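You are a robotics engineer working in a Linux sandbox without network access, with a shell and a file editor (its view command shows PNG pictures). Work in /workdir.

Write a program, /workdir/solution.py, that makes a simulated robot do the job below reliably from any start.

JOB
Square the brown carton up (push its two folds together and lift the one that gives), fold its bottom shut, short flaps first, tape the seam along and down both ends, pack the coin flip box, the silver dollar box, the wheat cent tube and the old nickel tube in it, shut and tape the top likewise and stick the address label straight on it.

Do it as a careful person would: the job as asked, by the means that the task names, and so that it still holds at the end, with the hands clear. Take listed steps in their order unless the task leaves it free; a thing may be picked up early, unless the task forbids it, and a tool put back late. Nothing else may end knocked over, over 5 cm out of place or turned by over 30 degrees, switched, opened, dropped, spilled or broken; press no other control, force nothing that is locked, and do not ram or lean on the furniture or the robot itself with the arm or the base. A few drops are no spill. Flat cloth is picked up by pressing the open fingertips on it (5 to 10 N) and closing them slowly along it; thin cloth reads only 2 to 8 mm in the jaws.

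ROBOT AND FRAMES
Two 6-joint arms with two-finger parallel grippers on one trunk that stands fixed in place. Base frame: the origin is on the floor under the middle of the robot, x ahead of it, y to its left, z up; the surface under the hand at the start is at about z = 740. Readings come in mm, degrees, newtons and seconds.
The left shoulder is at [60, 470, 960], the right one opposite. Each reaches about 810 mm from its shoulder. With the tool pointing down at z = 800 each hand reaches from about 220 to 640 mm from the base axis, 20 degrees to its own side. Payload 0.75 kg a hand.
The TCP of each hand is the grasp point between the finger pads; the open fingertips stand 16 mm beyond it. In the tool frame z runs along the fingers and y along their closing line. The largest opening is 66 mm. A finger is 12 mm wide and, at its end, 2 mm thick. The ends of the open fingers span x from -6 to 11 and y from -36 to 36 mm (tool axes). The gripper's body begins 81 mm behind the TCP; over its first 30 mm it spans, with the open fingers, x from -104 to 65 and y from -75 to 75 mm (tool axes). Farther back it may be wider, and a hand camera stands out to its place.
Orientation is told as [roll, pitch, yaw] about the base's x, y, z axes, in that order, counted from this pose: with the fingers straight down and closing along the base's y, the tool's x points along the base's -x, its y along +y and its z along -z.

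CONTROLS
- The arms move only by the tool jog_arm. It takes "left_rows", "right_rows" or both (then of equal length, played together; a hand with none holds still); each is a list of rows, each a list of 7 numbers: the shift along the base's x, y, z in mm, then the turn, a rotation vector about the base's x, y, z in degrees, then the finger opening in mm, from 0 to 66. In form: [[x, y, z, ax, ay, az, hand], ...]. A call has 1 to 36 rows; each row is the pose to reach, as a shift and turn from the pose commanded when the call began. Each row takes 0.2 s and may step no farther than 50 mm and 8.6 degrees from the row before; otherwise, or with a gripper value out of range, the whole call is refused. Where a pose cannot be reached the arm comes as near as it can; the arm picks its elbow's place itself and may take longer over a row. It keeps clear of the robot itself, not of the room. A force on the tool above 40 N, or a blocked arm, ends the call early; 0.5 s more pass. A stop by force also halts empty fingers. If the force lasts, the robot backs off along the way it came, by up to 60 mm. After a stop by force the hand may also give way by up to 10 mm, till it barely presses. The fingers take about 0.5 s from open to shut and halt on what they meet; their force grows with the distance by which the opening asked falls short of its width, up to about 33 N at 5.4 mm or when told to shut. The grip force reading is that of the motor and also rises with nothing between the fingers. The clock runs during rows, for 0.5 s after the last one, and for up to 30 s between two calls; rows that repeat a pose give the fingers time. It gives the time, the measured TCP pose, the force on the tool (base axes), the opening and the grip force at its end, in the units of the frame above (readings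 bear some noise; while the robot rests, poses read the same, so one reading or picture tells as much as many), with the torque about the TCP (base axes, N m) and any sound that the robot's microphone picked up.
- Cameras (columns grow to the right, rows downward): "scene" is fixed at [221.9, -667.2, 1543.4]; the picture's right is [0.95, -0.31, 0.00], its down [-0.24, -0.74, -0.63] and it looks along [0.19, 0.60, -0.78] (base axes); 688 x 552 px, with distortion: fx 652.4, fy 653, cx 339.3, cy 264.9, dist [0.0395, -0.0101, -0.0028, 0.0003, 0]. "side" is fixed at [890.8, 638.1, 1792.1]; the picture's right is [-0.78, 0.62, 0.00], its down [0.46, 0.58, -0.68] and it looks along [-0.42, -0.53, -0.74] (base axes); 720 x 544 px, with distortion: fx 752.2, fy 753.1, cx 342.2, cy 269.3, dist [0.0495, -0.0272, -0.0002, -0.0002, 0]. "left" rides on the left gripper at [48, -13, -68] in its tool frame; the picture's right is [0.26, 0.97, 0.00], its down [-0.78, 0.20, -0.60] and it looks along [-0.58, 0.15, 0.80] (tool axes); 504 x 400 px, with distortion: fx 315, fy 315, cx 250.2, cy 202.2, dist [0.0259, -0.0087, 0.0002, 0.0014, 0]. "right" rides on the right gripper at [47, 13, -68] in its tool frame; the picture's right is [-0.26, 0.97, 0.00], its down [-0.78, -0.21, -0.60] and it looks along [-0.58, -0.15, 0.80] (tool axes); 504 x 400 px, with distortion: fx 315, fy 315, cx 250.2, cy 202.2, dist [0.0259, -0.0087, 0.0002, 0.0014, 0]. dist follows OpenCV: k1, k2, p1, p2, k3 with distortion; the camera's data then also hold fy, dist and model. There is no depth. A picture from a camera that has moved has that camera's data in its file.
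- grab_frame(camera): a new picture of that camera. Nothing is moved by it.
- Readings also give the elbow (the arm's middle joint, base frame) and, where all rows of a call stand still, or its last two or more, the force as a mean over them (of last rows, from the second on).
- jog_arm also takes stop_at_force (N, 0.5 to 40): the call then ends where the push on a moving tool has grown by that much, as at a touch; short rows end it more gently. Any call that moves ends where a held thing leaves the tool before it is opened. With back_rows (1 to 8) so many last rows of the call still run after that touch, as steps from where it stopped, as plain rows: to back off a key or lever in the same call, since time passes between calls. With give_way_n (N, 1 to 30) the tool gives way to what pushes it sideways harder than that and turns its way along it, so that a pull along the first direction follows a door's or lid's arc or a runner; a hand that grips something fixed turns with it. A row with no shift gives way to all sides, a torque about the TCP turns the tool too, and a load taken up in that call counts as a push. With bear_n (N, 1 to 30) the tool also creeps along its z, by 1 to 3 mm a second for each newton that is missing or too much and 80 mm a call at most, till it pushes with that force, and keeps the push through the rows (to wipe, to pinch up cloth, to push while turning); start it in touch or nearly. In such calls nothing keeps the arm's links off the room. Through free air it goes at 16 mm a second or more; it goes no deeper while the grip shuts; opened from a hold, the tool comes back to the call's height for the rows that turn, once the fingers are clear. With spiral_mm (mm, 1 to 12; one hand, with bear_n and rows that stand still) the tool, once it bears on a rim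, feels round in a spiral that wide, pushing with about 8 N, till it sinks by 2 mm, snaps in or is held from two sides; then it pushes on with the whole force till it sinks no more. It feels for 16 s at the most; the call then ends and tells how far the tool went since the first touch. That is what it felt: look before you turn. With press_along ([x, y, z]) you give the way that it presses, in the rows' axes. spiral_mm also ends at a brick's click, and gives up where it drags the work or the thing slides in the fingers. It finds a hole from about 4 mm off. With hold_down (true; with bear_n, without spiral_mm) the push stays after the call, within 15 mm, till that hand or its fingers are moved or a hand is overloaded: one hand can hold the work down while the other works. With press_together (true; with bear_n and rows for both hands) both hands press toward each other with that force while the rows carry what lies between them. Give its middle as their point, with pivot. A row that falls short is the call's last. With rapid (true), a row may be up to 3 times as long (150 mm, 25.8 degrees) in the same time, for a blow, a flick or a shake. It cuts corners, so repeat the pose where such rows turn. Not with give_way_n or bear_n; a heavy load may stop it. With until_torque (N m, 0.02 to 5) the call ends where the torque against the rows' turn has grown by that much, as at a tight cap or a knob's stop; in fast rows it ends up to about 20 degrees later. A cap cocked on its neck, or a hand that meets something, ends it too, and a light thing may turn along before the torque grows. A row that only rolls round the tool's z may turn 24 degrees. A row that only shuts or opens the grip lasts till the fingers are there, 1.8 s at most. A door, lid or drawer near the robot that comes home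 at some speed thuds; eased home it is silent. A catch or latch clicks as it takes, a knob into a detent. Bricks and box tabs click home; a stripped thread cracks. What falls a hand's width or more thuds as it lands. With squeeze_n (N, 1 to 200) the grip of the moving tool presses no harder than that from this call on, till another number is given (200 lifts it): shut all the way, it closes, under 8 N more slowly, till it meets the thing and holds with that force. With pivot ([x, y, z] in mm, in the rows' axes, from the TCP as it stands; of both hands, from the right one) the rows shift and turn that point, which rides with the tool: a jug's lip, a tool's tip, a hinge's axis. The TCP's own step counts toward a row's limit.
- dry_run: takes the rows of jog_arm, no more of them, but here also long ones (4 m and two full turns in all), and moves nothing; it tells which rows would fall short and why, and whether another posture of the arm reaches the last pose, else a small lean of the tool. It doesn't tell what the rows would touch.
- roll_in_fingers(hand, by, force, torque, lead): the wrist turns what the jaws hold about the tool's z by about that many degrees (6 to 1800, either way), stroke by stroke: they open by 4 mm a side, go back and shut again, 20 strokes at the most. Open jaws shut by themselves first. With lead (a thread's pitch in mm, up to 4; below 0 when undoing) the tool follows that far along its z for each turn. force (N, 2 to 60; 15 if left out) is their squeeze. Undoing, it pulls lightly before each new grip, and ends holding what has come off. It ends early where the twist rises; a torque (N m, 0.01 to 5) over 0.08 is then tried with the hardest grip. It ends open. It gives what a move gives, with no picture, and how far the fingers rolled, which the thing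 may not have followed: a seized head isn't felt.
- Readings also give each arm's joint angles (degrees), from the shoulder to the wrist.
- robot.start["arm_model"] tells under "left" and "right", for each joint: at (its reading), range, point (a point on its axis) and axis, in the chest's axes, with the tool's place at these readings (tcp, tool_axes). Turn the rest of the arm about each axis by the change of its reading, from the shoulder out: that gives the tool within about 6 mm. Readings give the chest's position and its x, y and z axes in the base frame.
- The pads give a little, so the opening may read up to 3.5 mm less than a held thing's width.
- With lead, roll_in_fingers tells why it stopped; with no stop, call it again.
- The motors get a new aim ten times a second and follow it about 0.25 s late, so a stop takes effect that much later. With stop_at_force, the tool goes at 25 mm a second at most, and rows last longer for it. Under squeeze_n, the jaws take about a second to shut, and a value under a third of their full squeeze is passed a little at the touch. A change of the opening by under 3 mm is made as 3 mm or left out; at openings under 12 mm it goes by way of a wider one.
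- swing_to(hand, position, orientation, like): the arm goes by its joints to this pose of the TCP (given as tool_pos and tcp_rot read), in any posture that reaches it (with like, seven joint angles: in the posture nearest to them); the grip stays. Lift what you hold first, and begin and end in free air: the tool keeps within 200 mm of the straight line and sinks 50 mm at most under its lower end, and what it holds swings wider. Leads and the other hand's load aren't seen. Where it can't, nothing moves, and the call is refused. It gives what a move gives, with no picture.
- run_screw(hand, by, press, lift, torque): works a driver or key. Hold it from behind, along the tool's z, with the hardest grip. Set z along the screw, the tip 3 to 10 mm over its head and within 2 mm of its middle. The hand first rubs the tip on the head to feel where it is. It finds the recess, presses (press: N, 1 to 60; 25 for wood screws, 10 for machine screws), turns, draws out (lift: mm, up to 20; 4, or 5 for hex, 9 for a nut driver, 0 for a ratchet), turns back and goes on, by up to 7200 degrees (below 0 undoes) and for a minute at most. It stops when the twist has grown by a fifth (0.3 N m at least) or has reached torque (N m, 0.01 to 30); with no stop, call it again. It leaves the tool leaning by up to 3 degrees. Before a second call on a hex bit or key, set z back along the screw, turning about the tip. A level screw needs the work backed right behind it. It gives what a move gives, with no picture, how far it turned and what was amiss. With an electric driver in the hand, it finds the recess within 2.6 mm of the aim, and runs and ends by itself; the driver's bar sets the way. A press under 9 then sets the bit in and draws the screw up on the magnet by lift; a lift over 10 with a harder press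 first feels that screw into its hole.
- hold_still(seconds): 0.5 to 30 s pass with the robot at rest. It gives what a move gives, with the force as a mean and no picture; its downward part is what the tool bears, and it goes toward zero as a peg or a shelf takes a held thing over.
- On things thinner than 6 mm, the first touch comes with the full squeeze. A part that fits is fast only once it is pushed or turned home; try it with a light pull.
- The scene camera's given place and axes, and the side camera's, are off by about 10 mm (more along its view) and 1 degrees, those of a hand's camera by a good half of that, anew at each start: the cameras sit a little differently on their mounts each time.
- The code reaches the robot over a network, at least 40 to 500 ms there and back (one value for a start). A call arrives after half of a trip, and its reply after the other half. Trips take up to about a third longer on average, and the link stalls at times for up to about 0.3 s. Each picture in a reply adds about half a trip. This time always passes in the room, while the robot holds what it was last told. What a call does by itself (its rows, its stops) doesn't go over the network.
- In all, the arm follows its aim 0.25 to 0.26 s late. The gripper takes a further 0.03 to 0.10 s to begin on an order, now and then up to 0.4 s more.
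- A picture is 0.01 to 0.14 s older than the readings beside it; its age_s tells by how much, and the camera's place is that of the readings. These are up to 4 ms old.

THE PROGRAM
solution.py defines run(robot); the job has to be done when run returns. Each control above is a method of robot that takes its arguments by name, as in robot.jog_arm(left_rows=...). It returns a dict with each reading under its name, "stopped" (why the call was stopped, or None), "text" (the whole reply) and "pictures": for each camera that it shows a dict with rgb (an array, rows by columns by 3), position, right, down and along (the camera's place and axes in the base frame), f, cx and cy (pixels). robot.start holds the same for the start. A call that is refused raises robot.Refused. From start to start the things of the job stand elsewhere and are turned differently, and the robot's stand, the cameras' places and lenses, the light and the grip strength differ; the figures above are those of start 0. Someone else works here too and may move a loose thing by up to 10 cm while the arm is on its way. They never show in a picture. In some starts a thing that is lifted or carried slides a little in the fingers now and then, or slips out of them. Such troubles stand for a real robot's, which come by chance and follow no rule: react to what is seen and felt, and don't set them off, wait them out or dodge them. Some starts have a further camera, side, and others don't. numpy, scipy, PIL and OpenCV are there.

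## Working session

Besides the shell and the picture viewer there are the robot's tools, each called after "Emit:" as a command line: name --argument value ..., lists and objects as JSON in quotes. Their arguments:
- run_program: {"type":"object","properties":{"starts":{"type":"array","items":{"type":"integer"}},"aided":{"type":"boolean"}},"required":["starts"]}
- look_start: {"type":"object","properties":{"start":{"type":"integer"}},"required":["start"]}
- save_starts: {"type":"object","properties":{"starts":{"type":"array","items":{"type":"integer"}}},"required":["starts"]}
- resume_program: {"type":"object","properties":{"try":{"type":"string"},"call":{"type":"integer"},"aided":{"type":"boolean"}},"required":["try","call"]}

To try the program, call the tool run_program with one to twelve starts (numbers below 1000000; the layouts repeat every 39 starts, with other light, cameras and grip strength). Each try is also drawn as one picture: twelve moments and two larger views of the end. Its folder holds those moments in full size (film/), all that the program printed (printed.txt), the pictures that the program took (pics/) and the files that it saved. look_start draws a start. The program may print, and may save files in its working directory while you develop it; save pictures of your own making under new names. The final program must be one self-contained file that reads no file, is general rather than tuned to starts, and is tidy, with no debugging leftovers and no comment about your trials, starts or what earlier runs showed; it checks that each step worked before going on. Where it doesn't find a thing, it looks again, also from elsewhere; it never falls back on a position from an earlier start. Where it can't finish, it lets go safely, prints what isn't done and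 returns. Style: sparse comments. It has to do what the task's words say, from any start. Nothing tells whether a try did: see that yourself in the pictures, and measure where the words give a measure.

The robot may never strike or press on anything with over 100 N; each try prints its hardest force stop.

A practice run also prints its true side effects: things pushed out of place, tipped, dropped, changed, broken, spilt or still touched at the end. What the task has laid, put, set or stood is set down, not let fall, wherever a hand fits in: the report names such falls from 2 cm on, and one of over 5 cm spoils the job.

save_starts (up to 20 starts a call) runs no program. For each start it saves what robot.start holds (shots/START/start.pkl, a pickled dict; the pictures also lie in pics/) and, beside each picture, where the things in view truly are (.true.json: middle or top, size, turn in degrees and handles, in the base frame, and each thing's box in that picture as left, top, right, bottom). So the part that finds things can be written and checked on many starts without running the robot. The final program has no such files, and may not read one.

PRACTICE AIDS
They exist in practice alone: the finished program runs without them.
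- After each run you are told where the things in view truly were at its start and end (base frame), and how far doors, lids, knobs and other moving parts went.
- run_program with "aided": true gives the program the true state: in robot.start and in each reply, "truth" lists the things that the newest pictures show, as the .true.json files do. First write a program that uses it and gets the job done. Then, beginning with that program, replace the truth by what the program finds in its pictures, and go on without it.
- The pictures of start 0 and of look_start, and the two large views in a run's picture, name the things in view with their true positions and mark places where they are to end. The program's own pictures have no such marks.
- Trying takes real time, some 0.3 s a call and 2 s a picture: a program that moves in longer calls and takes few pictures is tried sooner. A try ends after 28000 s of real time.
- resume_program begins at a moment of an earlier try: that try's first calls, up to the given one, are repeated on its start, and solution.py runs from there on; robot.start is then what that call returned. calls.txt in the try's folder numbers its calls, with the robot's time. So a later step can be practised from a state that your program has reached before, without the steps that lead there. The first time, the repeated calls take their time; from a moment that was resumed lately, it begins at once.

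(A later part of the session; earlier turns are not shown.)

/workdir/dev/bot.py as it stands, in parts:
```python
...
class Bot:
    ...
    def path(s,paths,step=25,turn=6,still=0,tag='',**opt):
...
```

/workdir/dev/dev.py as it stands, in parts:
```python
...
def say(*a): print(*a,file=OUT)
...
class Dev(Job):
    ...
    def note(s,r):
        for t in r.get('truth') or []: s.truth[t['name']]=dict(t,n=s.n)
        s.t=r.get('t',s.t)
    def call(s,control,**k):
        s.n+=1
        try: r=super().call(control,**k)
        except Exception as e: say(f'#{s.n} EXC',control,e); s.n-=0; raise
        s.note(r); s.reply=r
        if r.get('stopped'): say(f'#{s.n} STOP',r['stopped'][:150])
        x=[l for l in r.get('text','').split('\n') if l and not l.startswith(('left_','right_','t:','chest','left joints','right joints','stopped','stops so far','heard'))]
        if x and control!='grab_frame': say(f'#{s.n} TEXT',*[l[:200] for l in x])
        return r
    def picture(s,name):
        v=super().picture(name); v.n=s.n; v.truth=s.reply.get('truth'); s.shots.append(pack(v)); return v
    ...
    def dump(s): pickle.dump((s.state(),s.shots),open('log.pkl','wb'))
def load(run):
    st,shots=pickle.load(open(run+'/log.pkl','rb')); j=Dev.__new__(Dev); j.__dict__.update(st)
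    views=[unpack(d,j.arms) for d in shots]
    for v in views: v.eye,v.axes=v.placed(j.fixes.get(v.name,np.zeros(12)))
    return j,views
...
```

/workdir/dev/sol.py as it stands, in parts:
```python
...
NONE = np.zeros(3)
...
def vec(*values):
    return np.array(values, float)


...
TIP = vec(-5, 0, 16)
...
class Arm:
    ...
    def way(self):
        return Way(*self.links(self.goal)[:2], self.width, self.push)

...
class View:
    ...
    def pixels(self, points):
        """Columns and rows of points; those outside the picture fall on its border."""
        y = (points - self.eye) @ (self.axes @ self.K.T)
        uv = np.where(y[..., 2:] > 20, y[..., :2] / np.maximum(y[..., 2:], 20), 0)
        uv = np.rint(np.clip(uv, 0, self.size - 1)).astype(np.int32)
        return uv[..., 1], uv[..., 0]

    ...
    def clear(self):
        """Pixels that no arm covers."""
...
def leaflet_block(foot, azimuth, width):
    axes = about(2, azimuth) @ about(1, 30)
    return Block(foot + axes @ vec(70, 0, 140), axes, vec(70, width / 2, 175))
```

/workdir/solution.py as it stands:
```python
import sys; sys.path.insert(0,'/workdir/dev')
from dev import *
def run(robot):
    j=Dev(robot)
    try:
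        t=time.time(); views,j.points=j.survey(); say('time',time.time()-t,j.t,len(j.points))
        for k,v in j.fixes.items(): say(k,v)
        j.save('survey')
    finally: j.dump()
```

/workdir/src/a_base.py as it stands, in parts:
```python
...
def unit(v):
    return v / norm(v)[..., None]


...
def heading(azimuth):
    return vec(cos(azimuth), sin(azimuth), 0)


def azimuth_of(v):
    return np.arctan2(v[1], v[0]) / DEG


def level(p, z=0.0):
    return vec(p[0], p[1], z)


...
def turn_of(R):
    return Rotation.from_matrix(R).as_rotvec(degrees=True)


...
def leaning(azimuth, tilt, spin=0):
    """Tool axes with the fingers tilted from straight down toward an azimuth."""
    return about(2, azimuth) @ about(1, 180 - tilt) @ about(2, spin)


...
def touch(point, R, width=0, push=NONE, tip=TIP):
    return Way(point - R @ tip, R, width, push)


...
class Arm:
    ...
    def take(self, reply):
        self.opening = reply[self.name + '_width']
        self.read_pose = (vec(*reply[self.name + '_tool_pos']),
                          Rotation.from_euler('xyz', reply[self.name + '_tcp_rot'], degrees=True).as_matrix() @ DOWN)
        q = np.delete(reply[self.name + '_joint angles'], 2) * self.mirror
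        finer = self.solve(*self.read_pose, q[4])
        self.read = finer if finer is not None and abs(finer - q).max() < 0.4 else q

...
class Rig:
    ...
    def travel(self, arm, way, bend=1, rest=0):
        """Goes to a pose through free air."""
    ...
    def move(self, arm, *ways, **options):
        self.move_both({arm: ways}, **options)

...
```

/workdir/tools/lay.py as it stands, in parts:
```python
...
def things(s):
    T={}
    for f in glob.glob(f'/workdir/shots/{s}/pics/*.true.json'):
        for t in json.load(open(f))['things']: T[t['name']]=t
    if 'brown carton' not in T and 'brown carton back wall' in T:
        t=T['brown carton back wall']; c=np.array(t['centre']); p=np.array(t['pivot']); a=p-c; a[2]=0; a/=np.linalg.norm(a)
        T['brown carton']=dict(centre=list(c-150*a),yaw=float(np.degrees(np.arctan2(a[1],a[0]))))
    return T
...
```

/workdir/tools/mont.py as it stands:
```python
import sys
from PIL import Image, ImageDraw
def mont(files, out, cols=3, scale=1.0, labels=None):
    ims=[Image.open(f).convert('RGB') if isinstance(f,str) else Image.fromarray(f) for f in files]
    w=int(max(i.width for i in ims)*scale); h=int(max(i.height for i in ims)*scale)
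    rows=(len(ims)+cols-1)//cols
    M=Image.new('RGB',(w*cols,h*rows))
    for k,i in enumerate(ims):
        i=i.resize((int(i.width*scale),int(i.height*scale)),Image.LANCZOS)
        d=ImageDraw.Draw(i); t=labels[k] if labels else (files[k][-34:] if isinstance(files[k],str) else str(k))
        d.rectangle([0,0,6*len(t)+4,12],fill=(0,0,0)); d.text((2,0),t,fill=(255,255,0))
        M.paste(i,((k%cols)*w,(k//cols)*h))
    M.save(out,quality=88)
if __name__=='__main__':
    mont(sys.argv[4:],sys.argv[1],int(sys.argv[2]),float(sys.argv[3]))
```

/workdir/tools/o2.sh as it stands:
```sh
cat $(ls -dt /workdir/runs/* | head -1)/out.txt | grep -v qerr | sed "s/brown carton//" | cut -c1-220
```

```bash
cd /workdir; for r in 047 049 050 053 055 059 060 061 062 063 065 066; do echo "== $r"; tail -n +2 runs/${r}_start0/solution.py; echo; done
```

```text
== 047
from gun import *
def run(robot):
    b=Bot(robot,0); b.load('j'); b.last=robot.start; b.verbose=False
    C=V(423,-155.5,914); e=hd(122); a=32
    R=rz(16)@GT; p=V(379,-621,769)+rz(16)@GP
    b.jmove('right',ik('right',p+250*Z,R)); b.path({'right':[(p+50*Z,R,50),(p,R)]},still=2); b.show(['right']); b.settle('right'); b.grip('right',0); b.look('side','right')
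    b.path({'right':[(p+3*Z,R,0,3*Z),(p+300*Z,R,0,3*Z)]},step=20); b.look('side','right')
    def G(s,z,al,f=V(0,0,0)): return gunpose(C+s*e+z*Z,a,al,f)
    b.jmove('right',V(-15,-25,115,-30,15,110)); b.pic('side'); b.swingq('right',V(-15,-25,115,-30,-15,110)); say(b.q('right'))
    b.jmove('right',ik('right',*G(-200,40,-55)[:2],NEG)); b.show(['right']); say(b.q('right'))
    b.path({'right':[G(-160,-50,-55)]},still=2); b.show(['right']); b.look('side','scene','right'); b.save('k')
    b.dump()

== 049
from gun import *
def run(robot):
    b=Bot(robot,0); b.load('k'); b.last=robot.start; b.verbose=False
    e=hd(122); a=32; C=V(423,-155.5,914)
    def G(s,z,al,f=V(0,0,0)): return gunpose(C+s*e+z*Z,a,al,f)
    def st(P,*cams):
        b.path({'right':P},step=6,turn=3,still=2); p,R=b.pose('right'); r=p+R@GT.T@(ROLLER-GP)-C
        say('roller',V(r@e,r@hd(a),r[2]),'F',V(b.F('right')@e,b.F('right')[2]),'re',rvec(R@b.goal('right')[1].T)); cams and b.look(*cams)
    for f in(0,3,6): st([G(-126,-50,-55,f*e)])
    st([G(-126,-15,-55,6*e),G(-126,0,-55,4*e+2*Z)],'scene')
    st([G(-126,12,-55,2*e+2*Z),G(-124,26,-58),G(-106,26,-65)],'side')
    for f in(0,3,6): st([G(-106,14,-65,-f*Z)])
    st([G(-60,14,-68,-6*Z+2*e)],'side')
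    st([G(20,14,-70,-6*Z+2*e)],'side','scene','left')
    b.save('l'); b.dump()

== 050
from gun import *
TIP=V(-5,0,16)
def run(robot):
    b=Bot(robot,0); b.load('l'); b.last=robot.start; b.verbose=False
    e=hd(122); a=32; C=V(423,-155.5,914)
    def G(s,z,al,f=V(0,0,0)): return gunpose(C+s*e+z*Z,a,al,f)
    def st(P,*cams):
        b.path({'right':P},step=6,turn=3,still=2); p,R=b.pose('right'); r=p+R@GT.T@(ROLLER-GP)-C
        say('roller',V(r@e,r@hd(a),r[2]),'F',V(b.F('right')@e,b.F('right')[2]),'re',rvec(R@b.goal('right')[1].T)); cams and b.look(*cams)
    p,R=b.goal('left'); R2=lean(262,55); T=C+55*e+58*hd(a)-R2@V(7,0,16)
    b.path({'left':[(p,R,50),(p+25*Z+15*e,R,30),(T+35*Z+20*e,R2,20),(T+10*Z,R2,20),(T,R2,20,-18*Z)]},step=12,still=2); b.show(['left']); b.look('side','scene')
    st([G(60,14,-85,-6*Z),G(100,14,-105,-6*Z)],'side')
    st([G(108,14,-110,-5*Z),G(118,16,-115,-2*Z),G(132,12,-125),G(132,-5,-135)],'side','scene'); b.save('m')
    for f in(0,3,6): st([G(126,-8,-135,-f*e)])
    st([G(126,-55,-135,-6*e)],'side','scene'); b.save('n')
    for al in(-125,-115,-105): st([G(126+(al+135)*.2,-55,al,-6*e)],'side')
    st([G(160,-55,-115)],'side','scene')
    b.dump()

== 053
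from gun import *
TIP=V(-5,0,16)
def run(robot):
    b=Bot(robot,0); b.load('n'); b.last=robot.start; b.verbose=False
    e=hd(122); a=32; C=V(423,-155.5,914)
    def G(s,z,al,f=V(0,0,0)): return gunpose(C+s*e+z*Z,a,al,f)
    b.path({'right':[G(128,-55,-128,-4*e),G(170,-50,-130),G(190,10,-120),G(160,70,-100),G(-60,70,-70)]},step=12)
    p,R=b.goal('left'); b.path({'left':[(p,R,20),(p+40*Z,R,20),(p+V(-40,150,120),R,0)]})
    b.jmove('right',V(-15,-25,115,-30,-15,110)); b.swingq('right',V(-15,-25,115,-30,15,110))
    R=rz(16)@GT; p=V(379,-621,769)+rz(16)@V(53,0,2)
    b.jmove('right',ik('right',p+200*Z,R)); b.path({'right':[(p+20*Z,R,0,2.5*Z),(p,R,0)]},still=2); b.show(['right']); b.go('right',w=50,still=3); b.rel('right',(0,0,200)); b.look('side'); b.grip('right',0)
    b.save('o')
    C=V(425,-156,0); m=hd(a); Rs={'left':lean(272,60),'right':lean(87,60)}
    def P(h,x,z,f=10,gap=0,up=.45): o=e*SIDE[h]; return (C+x*m+(740+z)*Z+(112+gap)*o-Rs[h]@TIP,Rs[h],0,-f*o+up*Z)
    def both(pts,**k):
        b.path({h:[P(h,*x) for x in pts] for h in SIDE},still=2,**k)
        say(*[V(*(b.pose(h)[0]+b.pose(h)[1]@TIP-C-740*Z)@np.stack([e,m,Z],1)) for h in SIDE],*[V(*b.F(h)@np.stack([e,m,Z],1)) for h in SIDE]); b.look('side')
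    for h in SIDE: b.jmove(h,ik(h,P(h,0,220,0,40)[0],Rs[h]))
    both([(0,114,0,30)]); both([(0,114,0,0),(0,114,10)],step=10)
    both([(0,128),(-110,128),(-110,113)],step=12)
    def arc(x0,r0,z0,ts): return [(x0+r0-r0*np.cos(t*D)+z0*np.sin(t*D),z0*np.cos(t*D)+r0*np.sin(t*D)-3) for t in ts]
    for ts in(range(5,31,5),range(35,61,5),range(65,91,5)): both(arc(-110,77,114,ts),step=12)
    both([(81,88),(-75,88),(-75,75)],step=12)
    for ts in(range(5,31,5),range(35,61,5),range(65,91,5)): both(arc(-75,60,77,ts),step=12)
    both([(62,75),(0,75),(0,58)],step=12); both([(0,58,0,0),(0,58,0,30),(0,200,0,50)])
    b.save('p'); b.dump()

== 055
from gun import *
TIP=V(-5,0,16)
def run(robot):
    b=Bot(robot,0); b.load('o'); b.last=robot.start; b.verbose=False
    e=hd(122); a=32
    C=V(425,-156,0); m=hd(a); Rs={'left':lean(272,60),'right':lean(87,60)}
    def P(h,x,z,f=13,gap=0,up=.45): o=e*SIDE[h]; return (C+x*m+(740+z)*Z+(112+gap)*o-Rs[h]@TIP,Rs[h],0,-f*o+up*Z)
    def both(pts,**k):
        b.path({h:[P(h,*x) for x in pts] for h in SIDE},still=2,**k)
        say(*[V(*(b.pose(h)[0]+b.pose(h)[1]@TIP-C-740*Z)@np.stack([e,m,Z],1)) for h in SIDE],*[V(*b.F(h)@np.stack([e,m,Z],1)) for h in SIDE]); b.look('side')
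    for h in SIDE: b.jmove(h,ik(h,P(h,-35,220,0,40)[0],Rs[h]))
    both([(-35,95,0,30),(-35,95,0,0),(-35,95)],step=10)
    both([(-70,135)],step=8); both([(-90,160)],step=8); both([(-95,170)],step=8)
    def arc(x0,ts): return [(x0+137*np.sin(t*D),137*np.cos(t*D)-3) for t in ts]
    for ts in(range(-5,16,5),range(20,36,5),range(40,56,5)): both(arc(-85,ts),step=10)
    both([(37,72)],step=12); both([(37,72,0,0),(37,72,0,30),(37,200,0,50)])
    b.save('p'); b.dump()

== 059
from gun import *
def run(robot):
    b=Bot(robot,0); b.load('p'); b.last=robot.start; b.verbose=False
    e=hd(122); C=V(429,-156,746); m=hd(32); S=V(290,55,740); L,Rr='left','right'
    home={L:ik(L,V(330,300,1020),lean(-30,0)),Rr:ik(Rr,V(330,-330,1040),lean(30,10))}
    b.jmove(Rr,home[Rr]); b.rel(L,(0,0,60)); b.go(L,w=66)
    for name,p,az,hh,wd,s,lat,base in(('old nickel tube',V(364,229,748),-11,28,28,-48,24,0),('wheat cent tube',V(376,288,748),-11,28,28,48,24,0),('coin flip box',V(390,139,748),-101,40,54,0,30,0),('silver dollar box',V(300,156,748),-101,26,54,0,30,40)):
        w=min(66,wd+18); R=lean(az,0); g=(hh-20+16)*Z
        b.jmove(L,ik(L,p+g+120*Z,R)); b.path({L:[(p+g+40*Z,R,w),(p+g,R,w)]},still=1); b.grip(L,0); say(name,b.last['left_width'])
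        R2=lean(66,0); b.path({L:[(p+g+70*Z,R,0,Z),(S+g+80*Z,R2,0,Z),(S+g+12*Z,R2,0,Z),(S+g,R2,0)]},still=1); b.show([L]); b.grip(L,w); b.rel(L,(0,30,120)); b.jmove(L,home[L])
        R=lean(66,25); T=S+(hh-12)*Z+(40-lat)*hd(66)-16*R[:,2]
        b.jmove(Rr,ik(Rr,T+230*Z-60*hd(66),R)); b.path({Rr:[(T+50*Z,R,w),(T,R,w)]},still=1); b.show([Rr]); b.grip(Rr,0); say(b.last['right_width'])
        R2=rmat(-m*s/4)@lean(32,25); R2=R2 if R2[:,2]@e*s>=0 else rmat(m*s/4)@lean(32,25)
        def P(z,x=s): return (C+x*e+40*m+z*Z-16*R2[:,2],R2,0,Z)
        z=max(base+hh-12,27)
        b.path({Rr:[(T+50*Z,R,0,Z),(T+200*Z-30*hd(66),R,0,Z),P(210),P(z+30)]}); b.path({Rr:[P(z)]},step=10,still=2); b.show([Rr]); b.pic('side'); say(b.truth[name]['centre'])
        b.grip(Rr,wd+9); b.path({Rr:[(*P(z+30)[:2],wd+9),(*P(210)[:2],wd+9)]}); b.jmove(Rr,home[Rr]); b.look('side','scene'); say(b.truth[name]['centre'],b.truth[name]['tilt'])
    b.save('q'); b.dump()

== 060
from fold import *
def run(robot):
    b=Bot(robot,0); b.load('q'); b.last=robot.start; b.verbose=False
    b.C=V(432,-154,838); b.look('side')
    for k,v in b.truth.items():
        if 'top flap' in k: say(k[13:],v['pivot'],v['axis'],v['now'])
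    fold(b,'left top',1,lat=15,watch=False)
    fold(b,'right top',-1,lat=15,watch=False)
    b.save('r')
    b.look('side','scene')
    for n in('coin flip box','silver dollar box','wheat cent tube','old nickel tube'): say(b.truth[n]['centre'],b.truth[n]['tilt'])
    b.dump()

== 061
from fold import *
def run(robot):
    b=Bot(robot,0); b.load('r'); b.last=robot.start; b.verbose=False
    b.C=V(432,-154,838)
    crease(b,'right top',-1)
    crease(b,'left top',1)
    b.go('right',V(370,-280,1020)); b.save('r1')
    C,e=V(431.5,-155.5,840),hd(123)
    long1(b,C,e,tilt=40)
    longL(b,C,e,tilt=40); b.pic('scene')
    b.save('r2')
    b.dump()

== 062
from gun import *
TIP=V(-5,0,16)
def run(robot):
    b=Bot(robot,0); b.load('r2'); b.last=robot.start; b.verbose=False
    C=V(433.5,-156,840); e=hd(123); a=33
    R=rz(16)@GT; p=V(380,-622,769)+rz(16)@V(53,0,0)
    b.jmove('right',ik('right',p+250*Z,R)); b.path({'right':[(p+50*Z,R,50),(p,R)]},still=2); b.settle('right'); b.grip('right',0)
    b.path({'right':[(p+3*Z,R,0,3*Z),(p+300*Z,R,0,3*Z)]},step=20); b.look('side','right')
    def G(s,z,al,f=V(0,0,0)): return gunpose(C+s*e+z*Z,a,al,f)
    def st(P,*cams):
        b.path({'right':P},step=6,turn=3,still=2); p,R=b.pose('right'); r=p+R@GT.T@(ROLLER-GP)-C
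        say('roller',V(r@e,r@hd(a),r[2]),'F',V(b.F('right')@e,b.F('right')[2]),'re',rvec(R@b.goal('right')[1].T),b.q('right')); cams and b.look(*cams)
    b.jmove('right',V(-15,-25,115,-30,15,110)); b.swingq('right',V(-15,-25,115,-30,-15,110))
    b.jmove('right',ik('right',*G(-200,60,-55)[:2],NEG))
    b.path({'right':[G(-160,-50,-55)]},still=2); b.look('side','right')
    for f in(0,6): st([G(-126,-50,-55,f*e)])
    st([G(-126,-15,-55,6*e),G(-126,0,-55,4*e+2*Z)],'side')
    st([G(-126,12,-55,2*e+2*Z),G(-124,26,-58),G(-106,26,-65)])
    for f in(0,6): st([G(-106,14,-65,-f*Z)])
    st([G(-60,14,-68,-6*Z+2*e),G(20,14,-70,-6*Z+2*e)],'side')
    p,R=b.goal('left'); R2=lean(262,42); T=C+55*e+58*hd(a)-R2@V(7,0,16)
    b.path({'left':[(p,R,50),(p+25*Z+15*e,R,30),(T+35*Z+20*e,R2,20),(T+10*Z,R2,20),(T,R2,20,-18*Z)]},step=12,still=2); b.show(['left']); b.look('side')
    st([G(60,14,-85,-6*Z),G(100,14,-105,-6*Z)],'side')
    st([G(108,14,-110,-5*Z),G(118,16,-115,-2*Z),G(132,12,-125),G(132,-5,-135)],'side')
    for f in(0,6): st([G(126,-8,-135,-f*e)])
    st([G(126,-55,-135,-6*e)],'side','scene')
    b.path({'right':[G(128,-55,-128,-4*e),G(170,-50,-130),G(190,10,-120),G(160,90,-100),G(-60,90,-70)]},step=12)
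    p,R=b.goal('left'); b.path({'left':[(p,R,20),(p+60*Z,R,20),(p+V(-40,150,160),R,0)]})
    b.jmove('right',V(-15,-25,115,-30,-15,110)); b.swingq('right',V(-15,-25,115,-30,15,110))
    R=rz(16)@GT; p=V(380,-622,769)+rz(16)@V(53,0,2)
    b.jmove('right',ik('right',p+200*Z,R)); b.path({'right':[(p+20*Z,R,0,2.5*Z),(p,R,0)]},still=2); b.go('right',w=50,still=3); b.rel('right',(0,0,200)); b.look('side','scene'); b.grip('right',0)
    b.save('r3')
    b.dump()

== 063
from gun import *
TIP=V(-5,0,16)
def run(robot):
    b=Bot(robot,0); b.load('r2'); b.last=robot.start; b.verbose=False
    C=V(433.5,-156,840); e=hd(123); a=33
    R=rz(16)@GT; p=V(380,-622,769)+rz(16)@V(53,0,0)
    b.jmove('right',ik('right',p+250*Z,R)); b.path({'right':[(p+50*Z,R,50),(p,R)]},still=2); b.settle('right'); b.grip('right',0)
    b.path({'right':[(p+3*Z,R,0,3*Z),(p+300*Z,R,0,3*Z)]},step=20)
    def G(s,z,al,f=V(0,0,0)): return gunpose(C+s*e+z*Z,a,al,f)
    def st(P,*cams):
        b.path({'right':P},step=6,turn=3,still=2); p,R=b.pose('right'); r=p+R@GT.T@(ROLLER-GP)-C; u=R@GT.T[:,0]
        say('roller',V(r@e,r@hd(a),r[2]),'al %.0f'%(np.arctan2(u[2],u@e)/D),'F',V(b.F('right')@e,b.F('right')[2]),b.last.get('heard','')); cams and b.look(*cams)
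    b.jmove('right',V(-15,-25,115,-30,15,110)); b.swingq('right',V(-15,-25,115,-30,-15,110))
    b.jmove('right',ik('right',*G(-200,60,-55)[:2],NEG))
    b.path({'right':[G(-160,-50,-55)]},still=2); b.save('k2')
    for f in(0,6): st([G(-126,-50,-55,f*e)])
    for z in(-42,-34,-26,-18,-10): st([G(-126,z,-55,6*e)])
    st([G(-126,0,-55,4*e+2*Z)],'scene')
    st([G(-126,12,-55,2*e+2*Z),G(-124,26,-58),G(-106,26,-65)])
    for f in(0,6): st([G(-106,14,-65,-f*Z)])
    st([G(-60,14,-68,-6*Z+2*e),G(20,14,-70,-6*Z+2*e)])
    p,R=b.goal('left'); R2=lean(262,42); T=C+55*e+58*hd(a)-R2@V(7,0,16)
    b.path({'left':[(p,R,50),(p+25*Z+15*e,R,30),(T+35*Z+20*e,R2,20),(T+10*Z,R2,20),(T,R2,20,-18*Z)]},step=12,still=2)
    st([G(60,14,-85,-6*Z),G(100,14,-105,-6*Z)]); b.save('m2')
    A=-146
    st([G(108,14,-110,-5*Z),G(118,16,-115,-2*Z),G(132,12,-128),G(132,-5,A)],'side')
    for f in(0,6): st([G(126,-8,A,-f*e)])
    for z in range(-16,-50,-8): st([G(126,z,A,-6*e)])
    b.pic('left')
    for al in range(A+4,-125,4): st([G(126,-50,al,-6*e)])
    st([G(140,-50,-128)]); st([G(170,-50,-130)]); st([G(190,10,-120)],'side')
    b.dump()

== 065
from gun import *
def LP(tip,az,t,sg=1):
    z=hd(az)*np.cos(t*D)-Z*np.sin(t*D); R=frame(z,sg*Z); return tip-R@V(1,0,16),R
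def run(robot):
    b=Bot(robot,0); b.load('r3'); b.last=robot.start; b.verbose=False
    c=V(564,96,815); az=-21; a=hd(az); E=c-57*a; t=30
    for sg in(1,-1): say(ik('left',*LP(E,az,t,sg)),ik('left',*LP(V(410,-110,860),-57,40,sg)),ik('left',*LP(E,az,t,sg),NEG))
    b.jmove('right',ik('right',V(330,-330,1040),lean(30,10)))
    b.jmove('left',ik('left',*LP(E-40*a+120*Z,az,t)))
    b.path({'left':[(*LP(E-30*a,az,t),36),(*LP(E+17*a-2*Z,az,t),36)]},step=12,still=2); b.show(['left']); b.pic('side'); b.pic('left')
    b.grip('left',0); b.show(['left']); b.pic('side'); b.pic('left'); b.save('s1')
    def rep(): b.show(['left']); b.pic('side'); b.pic('scene'); say(b.truth['address label'],b.last.get('heard'))
    b.go('left',*LP(E+17*a+25*Z,az,t),step=6,still=1); rep()
    b.go('left',*LP(E+17*a+70*Z,az,t),step=6,still=1); rep()
    b.go('left',*LP(E-20*a+130*Z,az,t),step=6,still=3); rep(); b.pic('left')
    b.save('s2'); b.dump()

== 066
from gun import *
TIP=V(-5,0,16)
def LP(p,az,t,sg=1):
    z=hd(az)*np.cos(t*D)-Z*np.sin(t*D); R=frame(z,sg*Z); return p-R@V(1,0,0),R
def run(robot):
    b=Bot(robot,0); b.load('s2'); b.last=robot.start; b.verbose=False
    C=V(434.5,-159,840); e=hd(123); m=hd(33); L=C-22*m; F=L-57*e
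    def P(x,h,t=40): return LP(F+x*e+h*Z,-57,t)
    def rep(h='left'): b.show([h]); b.pic('side'); b.pic('scene'); t=b.truth['address label']; c=np.array(t['centre'])-C; say(V(c@e,c@m,c[2]),t['yaw'],t['tilt'],t['foot_top_z'],b.last.get('heard'))
    b.jmove('left',ik('left',*P(75,125)),still=2); rep()
    b.path({'left':[P(75,86)]},step=6,still=2); rep()
    b.path({'left':[P(90,66),P(100,45)]},step=5,still=2); rep()
    b.path({'left':[P(105,25)]},step=5,still=2); rep(); b.save('s3')
    R=lean(33,20,0)
    def T(x,y,z,f=0,w=0): return (L+x*e+y*m+z*Z-R@TIP,R,w,-f*Z)
    b.jmove('right',ik('right',*T(-38,0,100)[:2])); b.path({'right':[T(-38,0,10),T(-38,0,0,0),T(-38,0,0,8)]},step=12,still=2); rep('right')
    b.path({'left':[(*P(105,25),14)]*3+[(*P(130,30),14),(*P(170,80),14)]},step=6,still=1); rep()
    b.path({'right':[T(x,0,0,8) for x in(-20,0,20,45)]},step=8,still=2); rep('right')
    b.path({'right':[T(45,0,80)]}); b.jmove('right',ik('right',V(330,-330,1040),lean(30,10))); b.rel('left',(0,60,60)); rep('right')
    b.save('s4'); b.dump()
```

```bash
cd /workdir; python3 tools/mont.py v/a.jpg 5 0.62 $(ls runs/067_start1/pics/*.png | tail -n +5)
```

```text
(no output)
```

View /workdir/v/a.jpg

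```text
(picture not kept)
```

```bash
cd /workdir; cat > tools/mosaic.py <<'E'
import sys; sys.path.insert(0,'/workdir/dev')
import os; os.chdir('/tmp')
from dev import *
def mosaic(views,z,x=(180,800),y=(450,-800),s=1.):
    gx,gy=np.meshgrid(np.arange(x[1],x[0],-s),np.arange(y[0],y[1],-s),indexing='ij'); P=np.stack([gx,gy,gx*0+z],-1)
    st=[]
    for v in views:
        r,c=v.pixels(P); im=v.rgb[r,c].astype(np.float32); im[v.clear[r,c]==0]=np.nan; st.append(im.astype(np.float16))
    st=np.sort(np.array(st),0); n=(~np.isnan(st)).sum(0)
    return np.nan_to_num(np.take_along_axis(st,(np.maximum(n-1,0)//2)[None],0)[0]).astype(np.uint8)
if __name__=='__main__':
    j,views=load('/workdir/runs/'+sys.argv[1]); cv2.imwrite('/workdir/v/a.jpg',mosaic(views,float(sys.argv[2]))[...,::-1])
    for k,t in j.truth.items(): print(k,{a:b for a,b in t.items() if a not in('name','box','n')})
E
python3 tools/mosaic.py 067_start1 752 | cut -c1-260
```

```text
brown carton {'centre': [533.0, -236.0, 742.0], 'size': [220.0, 96.0, 4.0], 'yaw': -101.0, 'tilt': 0, 'foot_top_z': [740.0, 743.0]}
coin flip box {'centre': [431.0, 148.0, 768.0], 'size': [70.0, 54.0, 40.0], 'yaw': 77.0, 'tilt': 0, 'foot_top_z': [748.0, 788.0]}
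brown carton inside {'top': [492.0, -228.0, 818.0], 'size': [208.0, 138.0], 'yaw': -101.0}
silver dollar box {'centre': [521.0, 127.0, 761.0], 'size': [54.0, 54.0, 26.0], 'yaw': 77.0, 'tilt': 0, 'foot_top_z': [748.0, 774.0]}
wheat cent tube {'centre': [441.0, -2.0, 762.0], 'size': [28.0, 85.0, 28.0], 'yaw': 77.0, 'tilt': 0, 'foot_top_z': [748.0, 776.0]}
old nickel tube {'centre': [455.0, 56.0, 762.0], 'size': [28.0, 85.0, 28.0], 'yaw': 77.0, 'tilt': 0, 'foot_top_z': [748.0, 776.0]}
address label {'centre': [661.0, 89.0, 815.0], 'size': [76.0, 114.0, 0.0], 'yaw': -90.0, 'tilt': 0, 'foot_top_z': [814.0, 816.0]}
brown carton back bottom flap {'centre': [420.0, -366.0, 751.0], 'handles': [[383.0, -395.0, 751.0]], 'moves': 'turns', 'axis': [-0.19, -0.98, 0.0], 'pivot': [457.0, -374.0, 751.0], 'now': 0.0, 'shut_open': [90.0, 0.0]}
brown carton back wall {'centre': [504.0, -383.0, 751.0], 'moves': 'turns', 'axis': [-0.98, 0.19, 0.0], 'pivot': [483.0, -491.0, 749.0], 'now': 178.0, 'shut_open': [90.0, 0.0]}
brown carton right bottom flap {'centre': [417.0, -401.0, 744.0], 'handles': [[392.0, -372.0, 744.0]], 'moves': 'turns', 'axis': [0.19, 0.98, -0.03], 'pivot': [454.0, -409.0, 744.0], 'now': -0.0, 'shut_open': [90.0, 0.0]}
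brown carton front bottom flap {'centre': [448.0, -219.0, 742.0], 'handles': [[426.0, -178.0, 742.0]], 'moves': 'turns', 'axis': [0.19, 0.98, 0.0], 'pivot': [486.0, -226.0, 742.0], 'now': 0.0, 'shut_open': [90.0, 0.0]}
brown carton right wall {'centre': [497.0, -418.0, 744.0], 'moves': 'turns', 'axis': [-0.98, 0.19, 0.0], 'pivot': [512.0, -344.0, 743.0], 'now': 2.0, 'shut_open': [90.0, 0.0]}
brown carton left bottom flap {'centre': [459.0, -185.0, 748.0], 'handles': [[425.0, -203.0, 749.0]], 'moves': 'turns', 'axis': [-0.19, -0.98, 0.03], 'pivot': [497.0, -193.0, 748.0], 'now': 0.0, 'shut_open': [90.0, 0.0]}
brown carton left wall {'centre': [540.0, -201.0, 748.0], 'moves': 'turns', 'axis': [-0.98, 0.19, 0.0], 'pivot': [525.0, -275.0, 749.0], 'now': 2.0, 'shut_open': [90.0, 0.0]}
brown carton back top flap {'centre': [589.0, -400.0, 751.0], 'handles': [[618.0, -405.0, 751.0]], 'moves': 'turns', 'axis': [0.19, 0.98, 0.0], 'pivot': [551.0, -392.0, 751.0], 'now': 0.0, 'shut_open': [90.0, 0.0]}
brown carton right top flap {'centre': [578.0, -433.0, 744.0], 'handles': [[608.0, -439.0, 744.0]], 'moves': 'turns', 'axis': [-0.19, -0.98, 0.03], 'pivot': [541.0, -426.0, 744.0], 'now': -0.0, 'shut_open': [90.0, 0.0]}
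red tape gun {'centre': [554.0, -612.0, 769.0], 'size': [307.0, 125.0, 58.0], 'yaw': 15.0, 'tilt': 0, 'foot_top_z': [740.0, 798.0], 'handles': [[468.0, -652.0, 769.0]]}
goods board {'centre': [460.0, 77.0, 744.0], 'size': [220.0, 170.0, 8.0], 'yaw': 77.0, 'tilt': 0, 'foot_top_z': [740.0, 748.0]}
label feeder {'centre': [687.0, 89.0, 777.0], 'size': [120.0, 118.0, 75.0], 'yaw': -90.0, 'tilt': 0, 'foot_top_z': [740.0, 815.0]}
brown carton left top flap {'centre': [621.0, -217.0, 748.0], 'handles': [[650.0, -223.0, 748.0]], 'moves': 'turns', 'axis': [0.19, 0.98, -0.03], 'pivot': [583.0, -210.0, 748.0], 'now': 0.0, 'shut_open': [90.0, 0.0]}
brown carton front top flap {'centre': [618.0, -252.0, 742.0], 'handles': [[647.0, -258.0, 742.0]], 'moves': 'turns', 'axis': [-0.19, -0.98, 0.0], 'pivot': [580.0, -245.0, 742.0], 'now': 0.0, 'shut_open': [90.0, 0.0]}
carton leaflet {'centre': [777.0, -268.0, 873.0], 'size': [420.0, 193.0, 265.0], 'yaw': -95.0, 'tilt': 0, 'foot_top_z': [740.0, 1005.0]}
```

View /workdir/v/a.jpg

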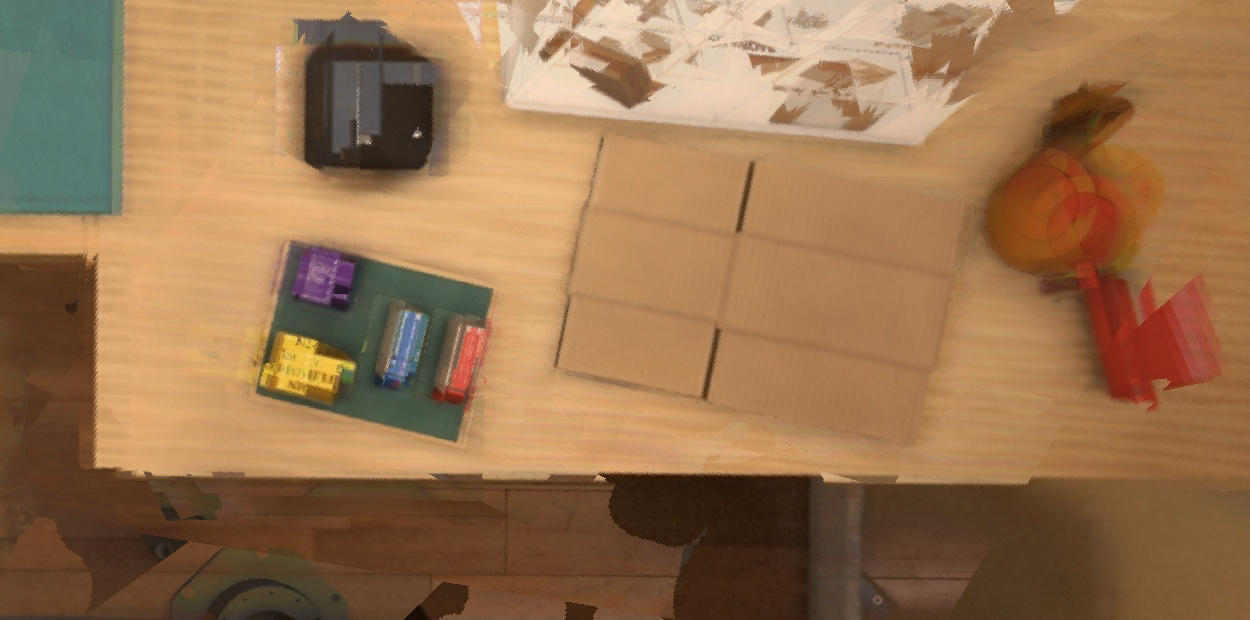

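```bash
cd /workdir; cat > /tmp/c.py <<'E'
import json,cv2,numpy as np
rows=[]
for s in range(0,39):
    row=[]
    for name in('goods board','red tape gun','label feeder'):
        best=None
        for cam in('side','scene') if s%2 else ('scene','side'):
            T={t['name']:t for t in json.load(open(f'/workdir/shots/{s}/pics/000_{cam}.true.json'))['things']}
            if name in T and best is None:
                b=T[name]['box']; im=cv2.imread(f'/workdir/shots/{s}/pics/000_{cam}.png'); cx,cy=(b[0]+b[2])//2,(b[1]+b[3])//2; r=max(b[2]-b[0],b[3]-b[1])//2+5
                best=cv2.resize(cv2.getRectSubPix(im,(int(2*r),int(2*r)),(float(cx),float(cy))),(130,130) if name!='label feeder' else (90,130),interpolation=cv2.INTER_AREA)
        row.append(best if best is not None else np.zeros((130,130 if name!='label feeder' else 90,3),np.uint8))
    r=np.hstack(row); cv2.putText(r,str(s),(2,12),0,.45,(0,255,255)); rows.append(r)
rows.append(rows[0]*0)
cv2.imwrite('/workdir/v/a.jpg',np.vstack([np.hstack(rows[i:i+5]) for i in range(0,40,5)]))
E
python3 /tmp/c.py
```

```text
(no output)
```

View /workdir/v/a.jpg

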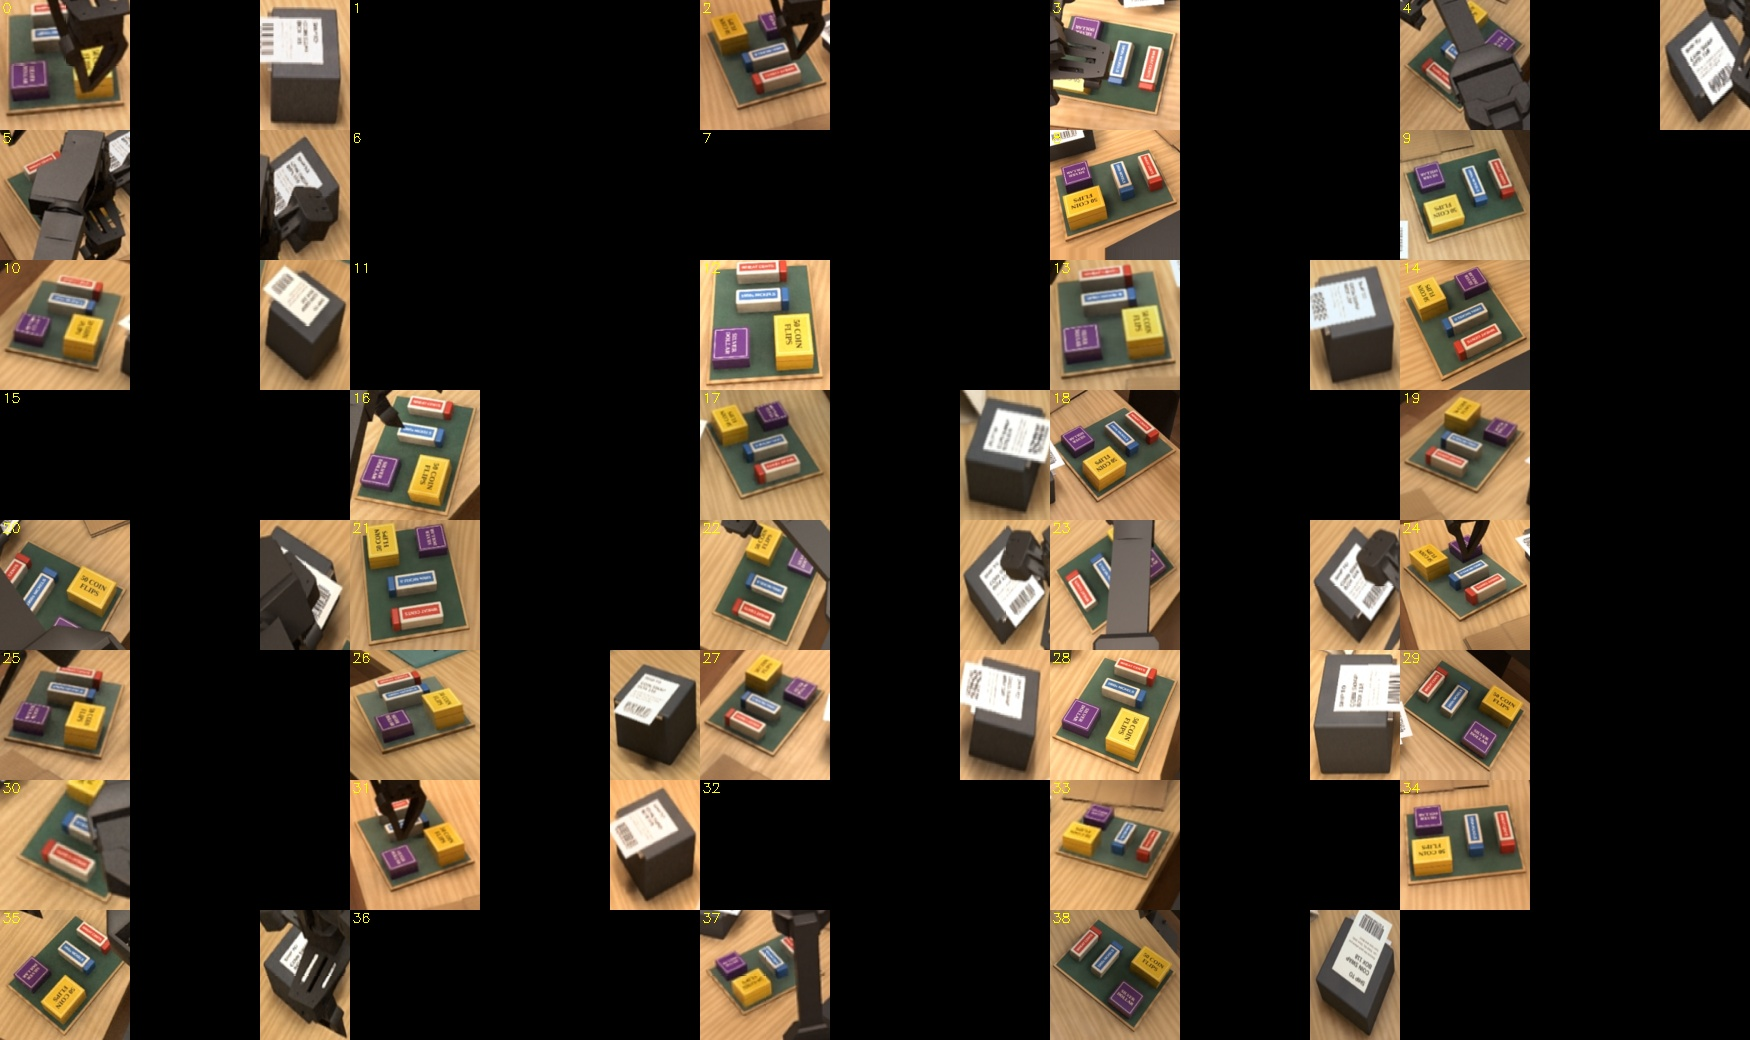

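```bash
cd /workdir; cat >> dev/dev.py <<'E'
def resume(robot,run,name):
    j=Dev.__new__(Dev); j.__dict__.update(pickle.load(open(f'/workdir/runs/{run}/st_{name}.pkl','rb'))); j.robot=robot; j.shots=[]; j.note(robot.start); j.reply=robot.start
    for a in j.arms: a.take(robot.start)
    return j
def true_flat(j):
    T={k:t for k,t in j.truth.items() if t['n']==j.n}
    if 'brown carton' in T: t=T['brown carton']; return vec(*t['centre'][:2],t['yaw'])
    t=T['brown carton back wall']; c=np.array(t['centre']); a=unit(level(np.array(t['pivot'])-c)); return vec(*(c-150*a)[:2],azimuth_of(a))
E
cat > solution.py <<'E'
import sys; sys.path.insert(0,'/workdir/dev')
from dev import *
def run(robot):
    j=resume(robot,'067_start1','survey'); r=j.right
    try:
        del j.things['unseen']; j.things['leaflet']=leaflet_block(vec(682,-260,740),-5,420)
        def rep(tag): j.picture('side'); p,R=r.pose; say(tag,true_flat(j),'tip',r.tip,'goal',r.way.p+r.way.R@TIP,'turn',turn_of(R@r.way.R.T),j.reply['right_contact_force'])
        P=vec(533,-236,751)+75*heading(-101)
        def W(P,az,f=0,d=NONE): return touch(P,leaning(az,0),66,-f*Z+d)
        j.travel(r,W(P+60*Z,-11)); j.move(r,W(P+8*Z,-11),W(P,-11),W(P,-11,8),step=12); rep('pressed')
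        j.move(r,W(P-40*X,-11,8,-3*X),step=10); rep('-40x')
        j.move(r,W(P-80*X+20*Y,-11,8,-3*X),step=10); rep('-80x')
        j.move(r,W(P-80*X+20*Y,9,8),turn=3); rep('+20deg')
        j.move(r,W(P-80*X+20*Y,9,4),W(P-80*X+20*Y,-11,4),turn=3); rep('-20deg 4N')
        j.move(r,W(P-80*X+50*Y,-11,4,2*Y),step=10); rep('+30y 4N')
        j.move(r,W(P-80*X+50*Y+60*Z,-11)); rep('up')
    finally: j.dump()
E
```

```text
(no output)
```

Emit:
resume_program --try "067_start1" --call 56 --aided true

```text
start 1: the program crashed; ended at 112 s after 3 calls; force stops 0; side effects: swap carton back is still touched; swap carton left is still touched; picture: runs/068_start1/film.png
truly, at the start (base frame, mm): brown carton middle [533.0, -236.0, 742.0], turned -101.0 degrees; coin flip box middle [431.0, 148.0, 768.0], turned 77.0 degrees; brown carton inside top [492.0, -228.0, 818.0], turned -101.0 degrees; silver dollar box middle [521.0, 127.0, 761.0], turned 77.0 degrees; wheat cent tube middle [441.0, -2.0, 762.0], turned 77.0 degrees; old nickel tube middle [455.0, 56.0, 762.0], turned 77.0 degrees; address label middle [661.0, 89.0, 815.0], turned -90.0 degrees; brown carton back bottom flap middle [420.0, -366.0, 751.0], turned to 0.0 degrees (shut 90.0, open 0.0); brown carton back wall middle [504.0, -383.0, 751.0], turned to 178.0 degrees (shut 90.0, open 0.0); brown carton right bottom flap middle [417.0, -401.0, 744.0], turned to -0.0 degrees (shut 90.0, open 0.0); brown carton front bottom flap middle [448.0, -219.0, 742.0], turned to 0.0 degrees (shut 90.0, open 0.0); brown carton right wall middle [497.0, -418.0, 744.0], turned to 2.0 degrees (shut 90.0, open 0.0); brown carton left bottom flap middle [459.0, -185.0, 748.0], turned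 to 0.0 degrees (shut 90.0, open 0.0); brown carton left wall middle [540.0, -201.0, 748.0], turned to 2.0 degrees (shut 90.0, open 0.0); brown carton back top flap middle [589.0, -400.0, 751.0], turned to 0.0 degrees (shut 90.0, open 0.0); brown carton right top flap middle [578.0, -433.0, 744.0], turned to -0.0 degrees (shut 90.0, open 0.0)
truly, at the end (base frame, mm): brown carton middle [533.0, -236.0, 742.0], turned -101.0 degrees; coin flip box middle [431.0, 148.0, 768.0], turned 77.0 degrees; brown carton inside top [492.0, -228.0, 818.0], turned -101.0 degrees; silver dollar box middle [521.0, 127.0, 761.0], turned 77.0 degrees; wheat cent tube middle [441.0, -2.0, 762.0], turned 77.0 degrees; old nickel tube middle [455.0, 56.0, 762.0], turned 77.0 degrees; address label middle [661.0, 89.0, 815.0], turned -90.0 degrees; brown carton back wall middle [504.0, -383.0, 751.0], turned to 178.0 degrees (shut 90.0, open 0.0); brown carton left wall middle [540.0, -201.0, 748.0], turned to 2.0 degrees (shut 90.0, open 0.0); brown carton front bottom flap middle [448.0, -219.0, 742.0], turned to 0.1 degrees (shut 90.0, open 0.0); brown carton right wall middle [497.0, -418.0, 744.0], turned to 2.0 degrees (shut 90.0, open 0.0); brown carton front top flap middle [618.0, -252.0, 742.0], turned to 0.0 degrees (shut 90.0, open 0.0); brown carton back bottom flap middle [420.0, -366.0, 751.0], turned to 0.0 degrees (shut 90.0, open 0.0); brown carton back top flap middle [589.0, -400.0, 751.0], turned to 0.0 degrees (shut 90.0, open 0.0); brown carton left bottom flap middle [459.0, -185.0, 748.0], turned to 0.0 degrees (shut 90.0, open 0.0); brown carton left top flap middle [621.0, -217.0, 748.0], turned to 0.0 degrees (shut 90.0, open 0.0)
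truly, parts that move: brown carton back bottom flap turns from 90 (shut) to 0 (open) degrees: 0 at the start, 0 to 0 on the way, 0 at the end; brown carton back wall turns from 90 (shut) to 0 (open) degrees: 178 at the start, 178 to 178 on the way, 178 at the end; brown carton right bottom flap turns from 90 (shut) to 0 (open) degrees: -0 at the start, -0 to -0 on the way, -0 at the end; brown carton front bottom flap turns from 90 (shut) to 0 (open) degrees: 0 at the start, 0 to 0.1 on the way, 0.1 at the end; brown carton right wall turns from 90 (shut) to 0 (open) degrees: 2 at the start, 2 to 2 on the way, 2 at the end; brown carton left bottom flap turns from 90 (shut) to 0 (open) degrees: 0 at the start, 0 to 0 on the way, 0 at the end; brown carton left wall turns from 90 (shut) to 0 (open) degrees: 2 at the start, 2 to 2 on the way, 2 at the end; brown carton back top flap turns from 90 (shut) to 0 (open) degrees: 0 at the start, 0 to 0 on the way, 0 at the end
Traceback (most recent call last):
  File "solution.py", line 10, in run
    j.travel(r,W(P+60*Z,-11)); j.move(r,W(P+8*Z,-11),W(P,-11),W(P,-11,8),step=12); rep('pressed')
                                                                                   ~~~^^^^^^^^^^^
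  File "solution.py", line 7, in rep
    def rep(tag): j.picture('side'); p,R=r.pose; say(tag,true_flat(j),'tip',r.tip,'goal',r.way.p+r.way.R@TIP,'turn',turn_of(R@r.way.R.T),j.reply['right_contact_force'])
                                                                                                                                         ~~~~~~~^^^^^^^^^^^^^^^^^^^^^^^
KeyError: 'right_contact_force'
```

```bash
cd /workdir; sh tools/o2.sh; tail -5 runs/067_start1/calls.txt
```

```text
52 101.8 s jog_arm
53 101.8 s grab_frame
54 101.9 s grab_frame
55 102.0 s grab_frame
56 104.7 s jog_arm
```

```bash
cd /workdir; sed -i "s/s.note(r); s.reply=r$/s.note(r); s.reply=r\n        if 'left_tool_pos' in r: s.last={k:v for k,v in r.items() if k not in('pictures','truth')}/" dev/dev.py; sed -i "s/j.reply\['right_contact/j.last['right_contact/" solution.py
```

```text
(no output)
```

Emit:
resume_program --try "067_start1" --call 56 --aided true

```text
start 1: the program ran to its end; ended at 123 s after 15 calls; force stops 0; side effects: none; picture: runs/069_start1/film.png
truly, at the start (base frame, mm): brown carton middle [533.0, -236.0, 742.0], turned -101.0 degrees; coin flip box middle [431.0, 148.0, 768.0], turned 77.0 degrees; brown carton inside top [492.0, -228.0, 818.0], turned -101.0 degrees; silver dollar box middle [521.0, 127.0, 761.0], turned 77.0 degrees; wheat cent tube middle [441.0, -2.0, 762.0], turned 77.0 degrees; old nickel tube middle [455.0, 56.0, 762.0], turned 77.0 degrees; address label middle [661.0, 89.0, 815.0], turned -90.0 degrees; brown carton back bottom flap middle [420.0, -366.0, 751.0], turned to 0.0 degrees (shut 90.0, open 0.0); brown carton back wall middle [504.0, -383.0, 751.0], turned to 178.0 degrees (shut 90.0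, open 0.0); brown carton right bottom flap middle [417.0, -401.0, 744.0], turned to -0.0 degrees (shut 90.0, open 0.0); brown carton front bottom flap middle [448.0, -219.0, 742.0], turned to 0.0 degrees (shut 90.0, open 0.0); brown carton right wall middle [497.0, -418.0, 744.0], turned to 2.0 degrees (shut 90.0, open 0.0); brown carton left bottom flap middle [459.0, -185.0, 748.0], turned to 0.0 degrees (shut 90.0, open 0.0); brown carton left wall middle [540.0, -201.0, 748.0], turned to 2.0 degrees (shut 90.0, open 0.0); brown carton back top flap middle [589.0, -400.0, 751.0], turned to 0.0 degrees (shut 90.0, open 0.0); brown carton right top flap middle [578.0, -433.0, 744.0], turned to -0.0 degrees (shut 90.0, open 0.0)
truly, at the end (base frame, mm): brown carton middle [466.0, -193.0, 742.0], turned -101.0 degrees; coin flip box middle [431.0, 148.0, 768.0], turned 77.0 degrees; brown carton inside top [425.0, -185.0, 818.0], turned -101.0 degrees; silver dollar box middle [521.0, 127.0, 761.0], turned 77.0 degrees; wheat cent tube middle [441.0, -2.0, 762.0], turned 77.0 degrees; old nickel tube middle [455.0, 56.0, 762.0], turned 77.0 degrees; address label middle [661.0, 89.0, 815.0], turned -90.0 degrees; brown carton back wall middle [438.0, -340.0, 751.0], turned to 178.0 degrees (shut 90.0, open 0.0); brown carton front bottom flap middle [381.0, -177.0, 742.0], turned to 0.1 degrees (shut 90.0, open 0.0); brown carton back bottom flap middle [353.0, -324.0, 751.0], turned to 0.0 degrees (shut 90.0, open 0.0); brown carton left wall middle [473.0, -159.0, 748.0], turned to 2.0 degrees (shut 90.0, open 0.0); brown carton right wall middle [431.0, -375.0, 744.0], turned to 2.0 degrees (shut 90.0, open 0.0); brown carton left bottom flap middle [392.0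, -143.0, 748.0], turned to 0.0 degrees (shut 90.0, open 0.0); brown carton front top flap middle [551.0, -209.0, 742.0], turned to 0.0 degrees (shut 90.0, open 0.0); brown carton back top flap middle [523.0, -357.0, 751.0], turned to 0.0 degrees (shut 90.0, open 0.0); brown carton right bottom flap middle [350.0, -359.0, 744.0], turned to 0.0 degrees (shut 90.0, open 0.0)
truly, parts that move: brown carton back bottom flap turns from 90 (shut) to 0 (open) degrees: 0 at the start, 0 to 0 on the way, 0 at the end; brown carton back wall turns from 90 (shut) to 0 (open) degrees: 178 at the start, 178 to 178 on the way, 178 at the end; brown carton right bottom flap turns from 90 (shut) to 0 (open) degrees: -0 at the start, -0 to -0 on the way, 0 at the end; brown carton front bottom flap turns from 90 (shut) to 0 (open) degrees: 0 at the start, 0 to 0.1 on the way, 0.1 at the end; brown carton right wall turns from 90 (shut) to 0 (open) degrees: 2 at the start, 2 to 2 on the way, 2 at the end; brown carton left bottom flap turns from 90 (shut) to 0 (open) degrees: 0 at the start, 0 to 0 on the way, 0 at the end; brown carton left wall turns from 90 (shut) to 0 (open) degrees: 2 at the start, 2 to 2 on the way, 2 at the end; brown carton back top flap turns from 90 (shut) to 0 (open) degrees: 0 at the start, 0 to 0 on the way, 0 at the end
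```

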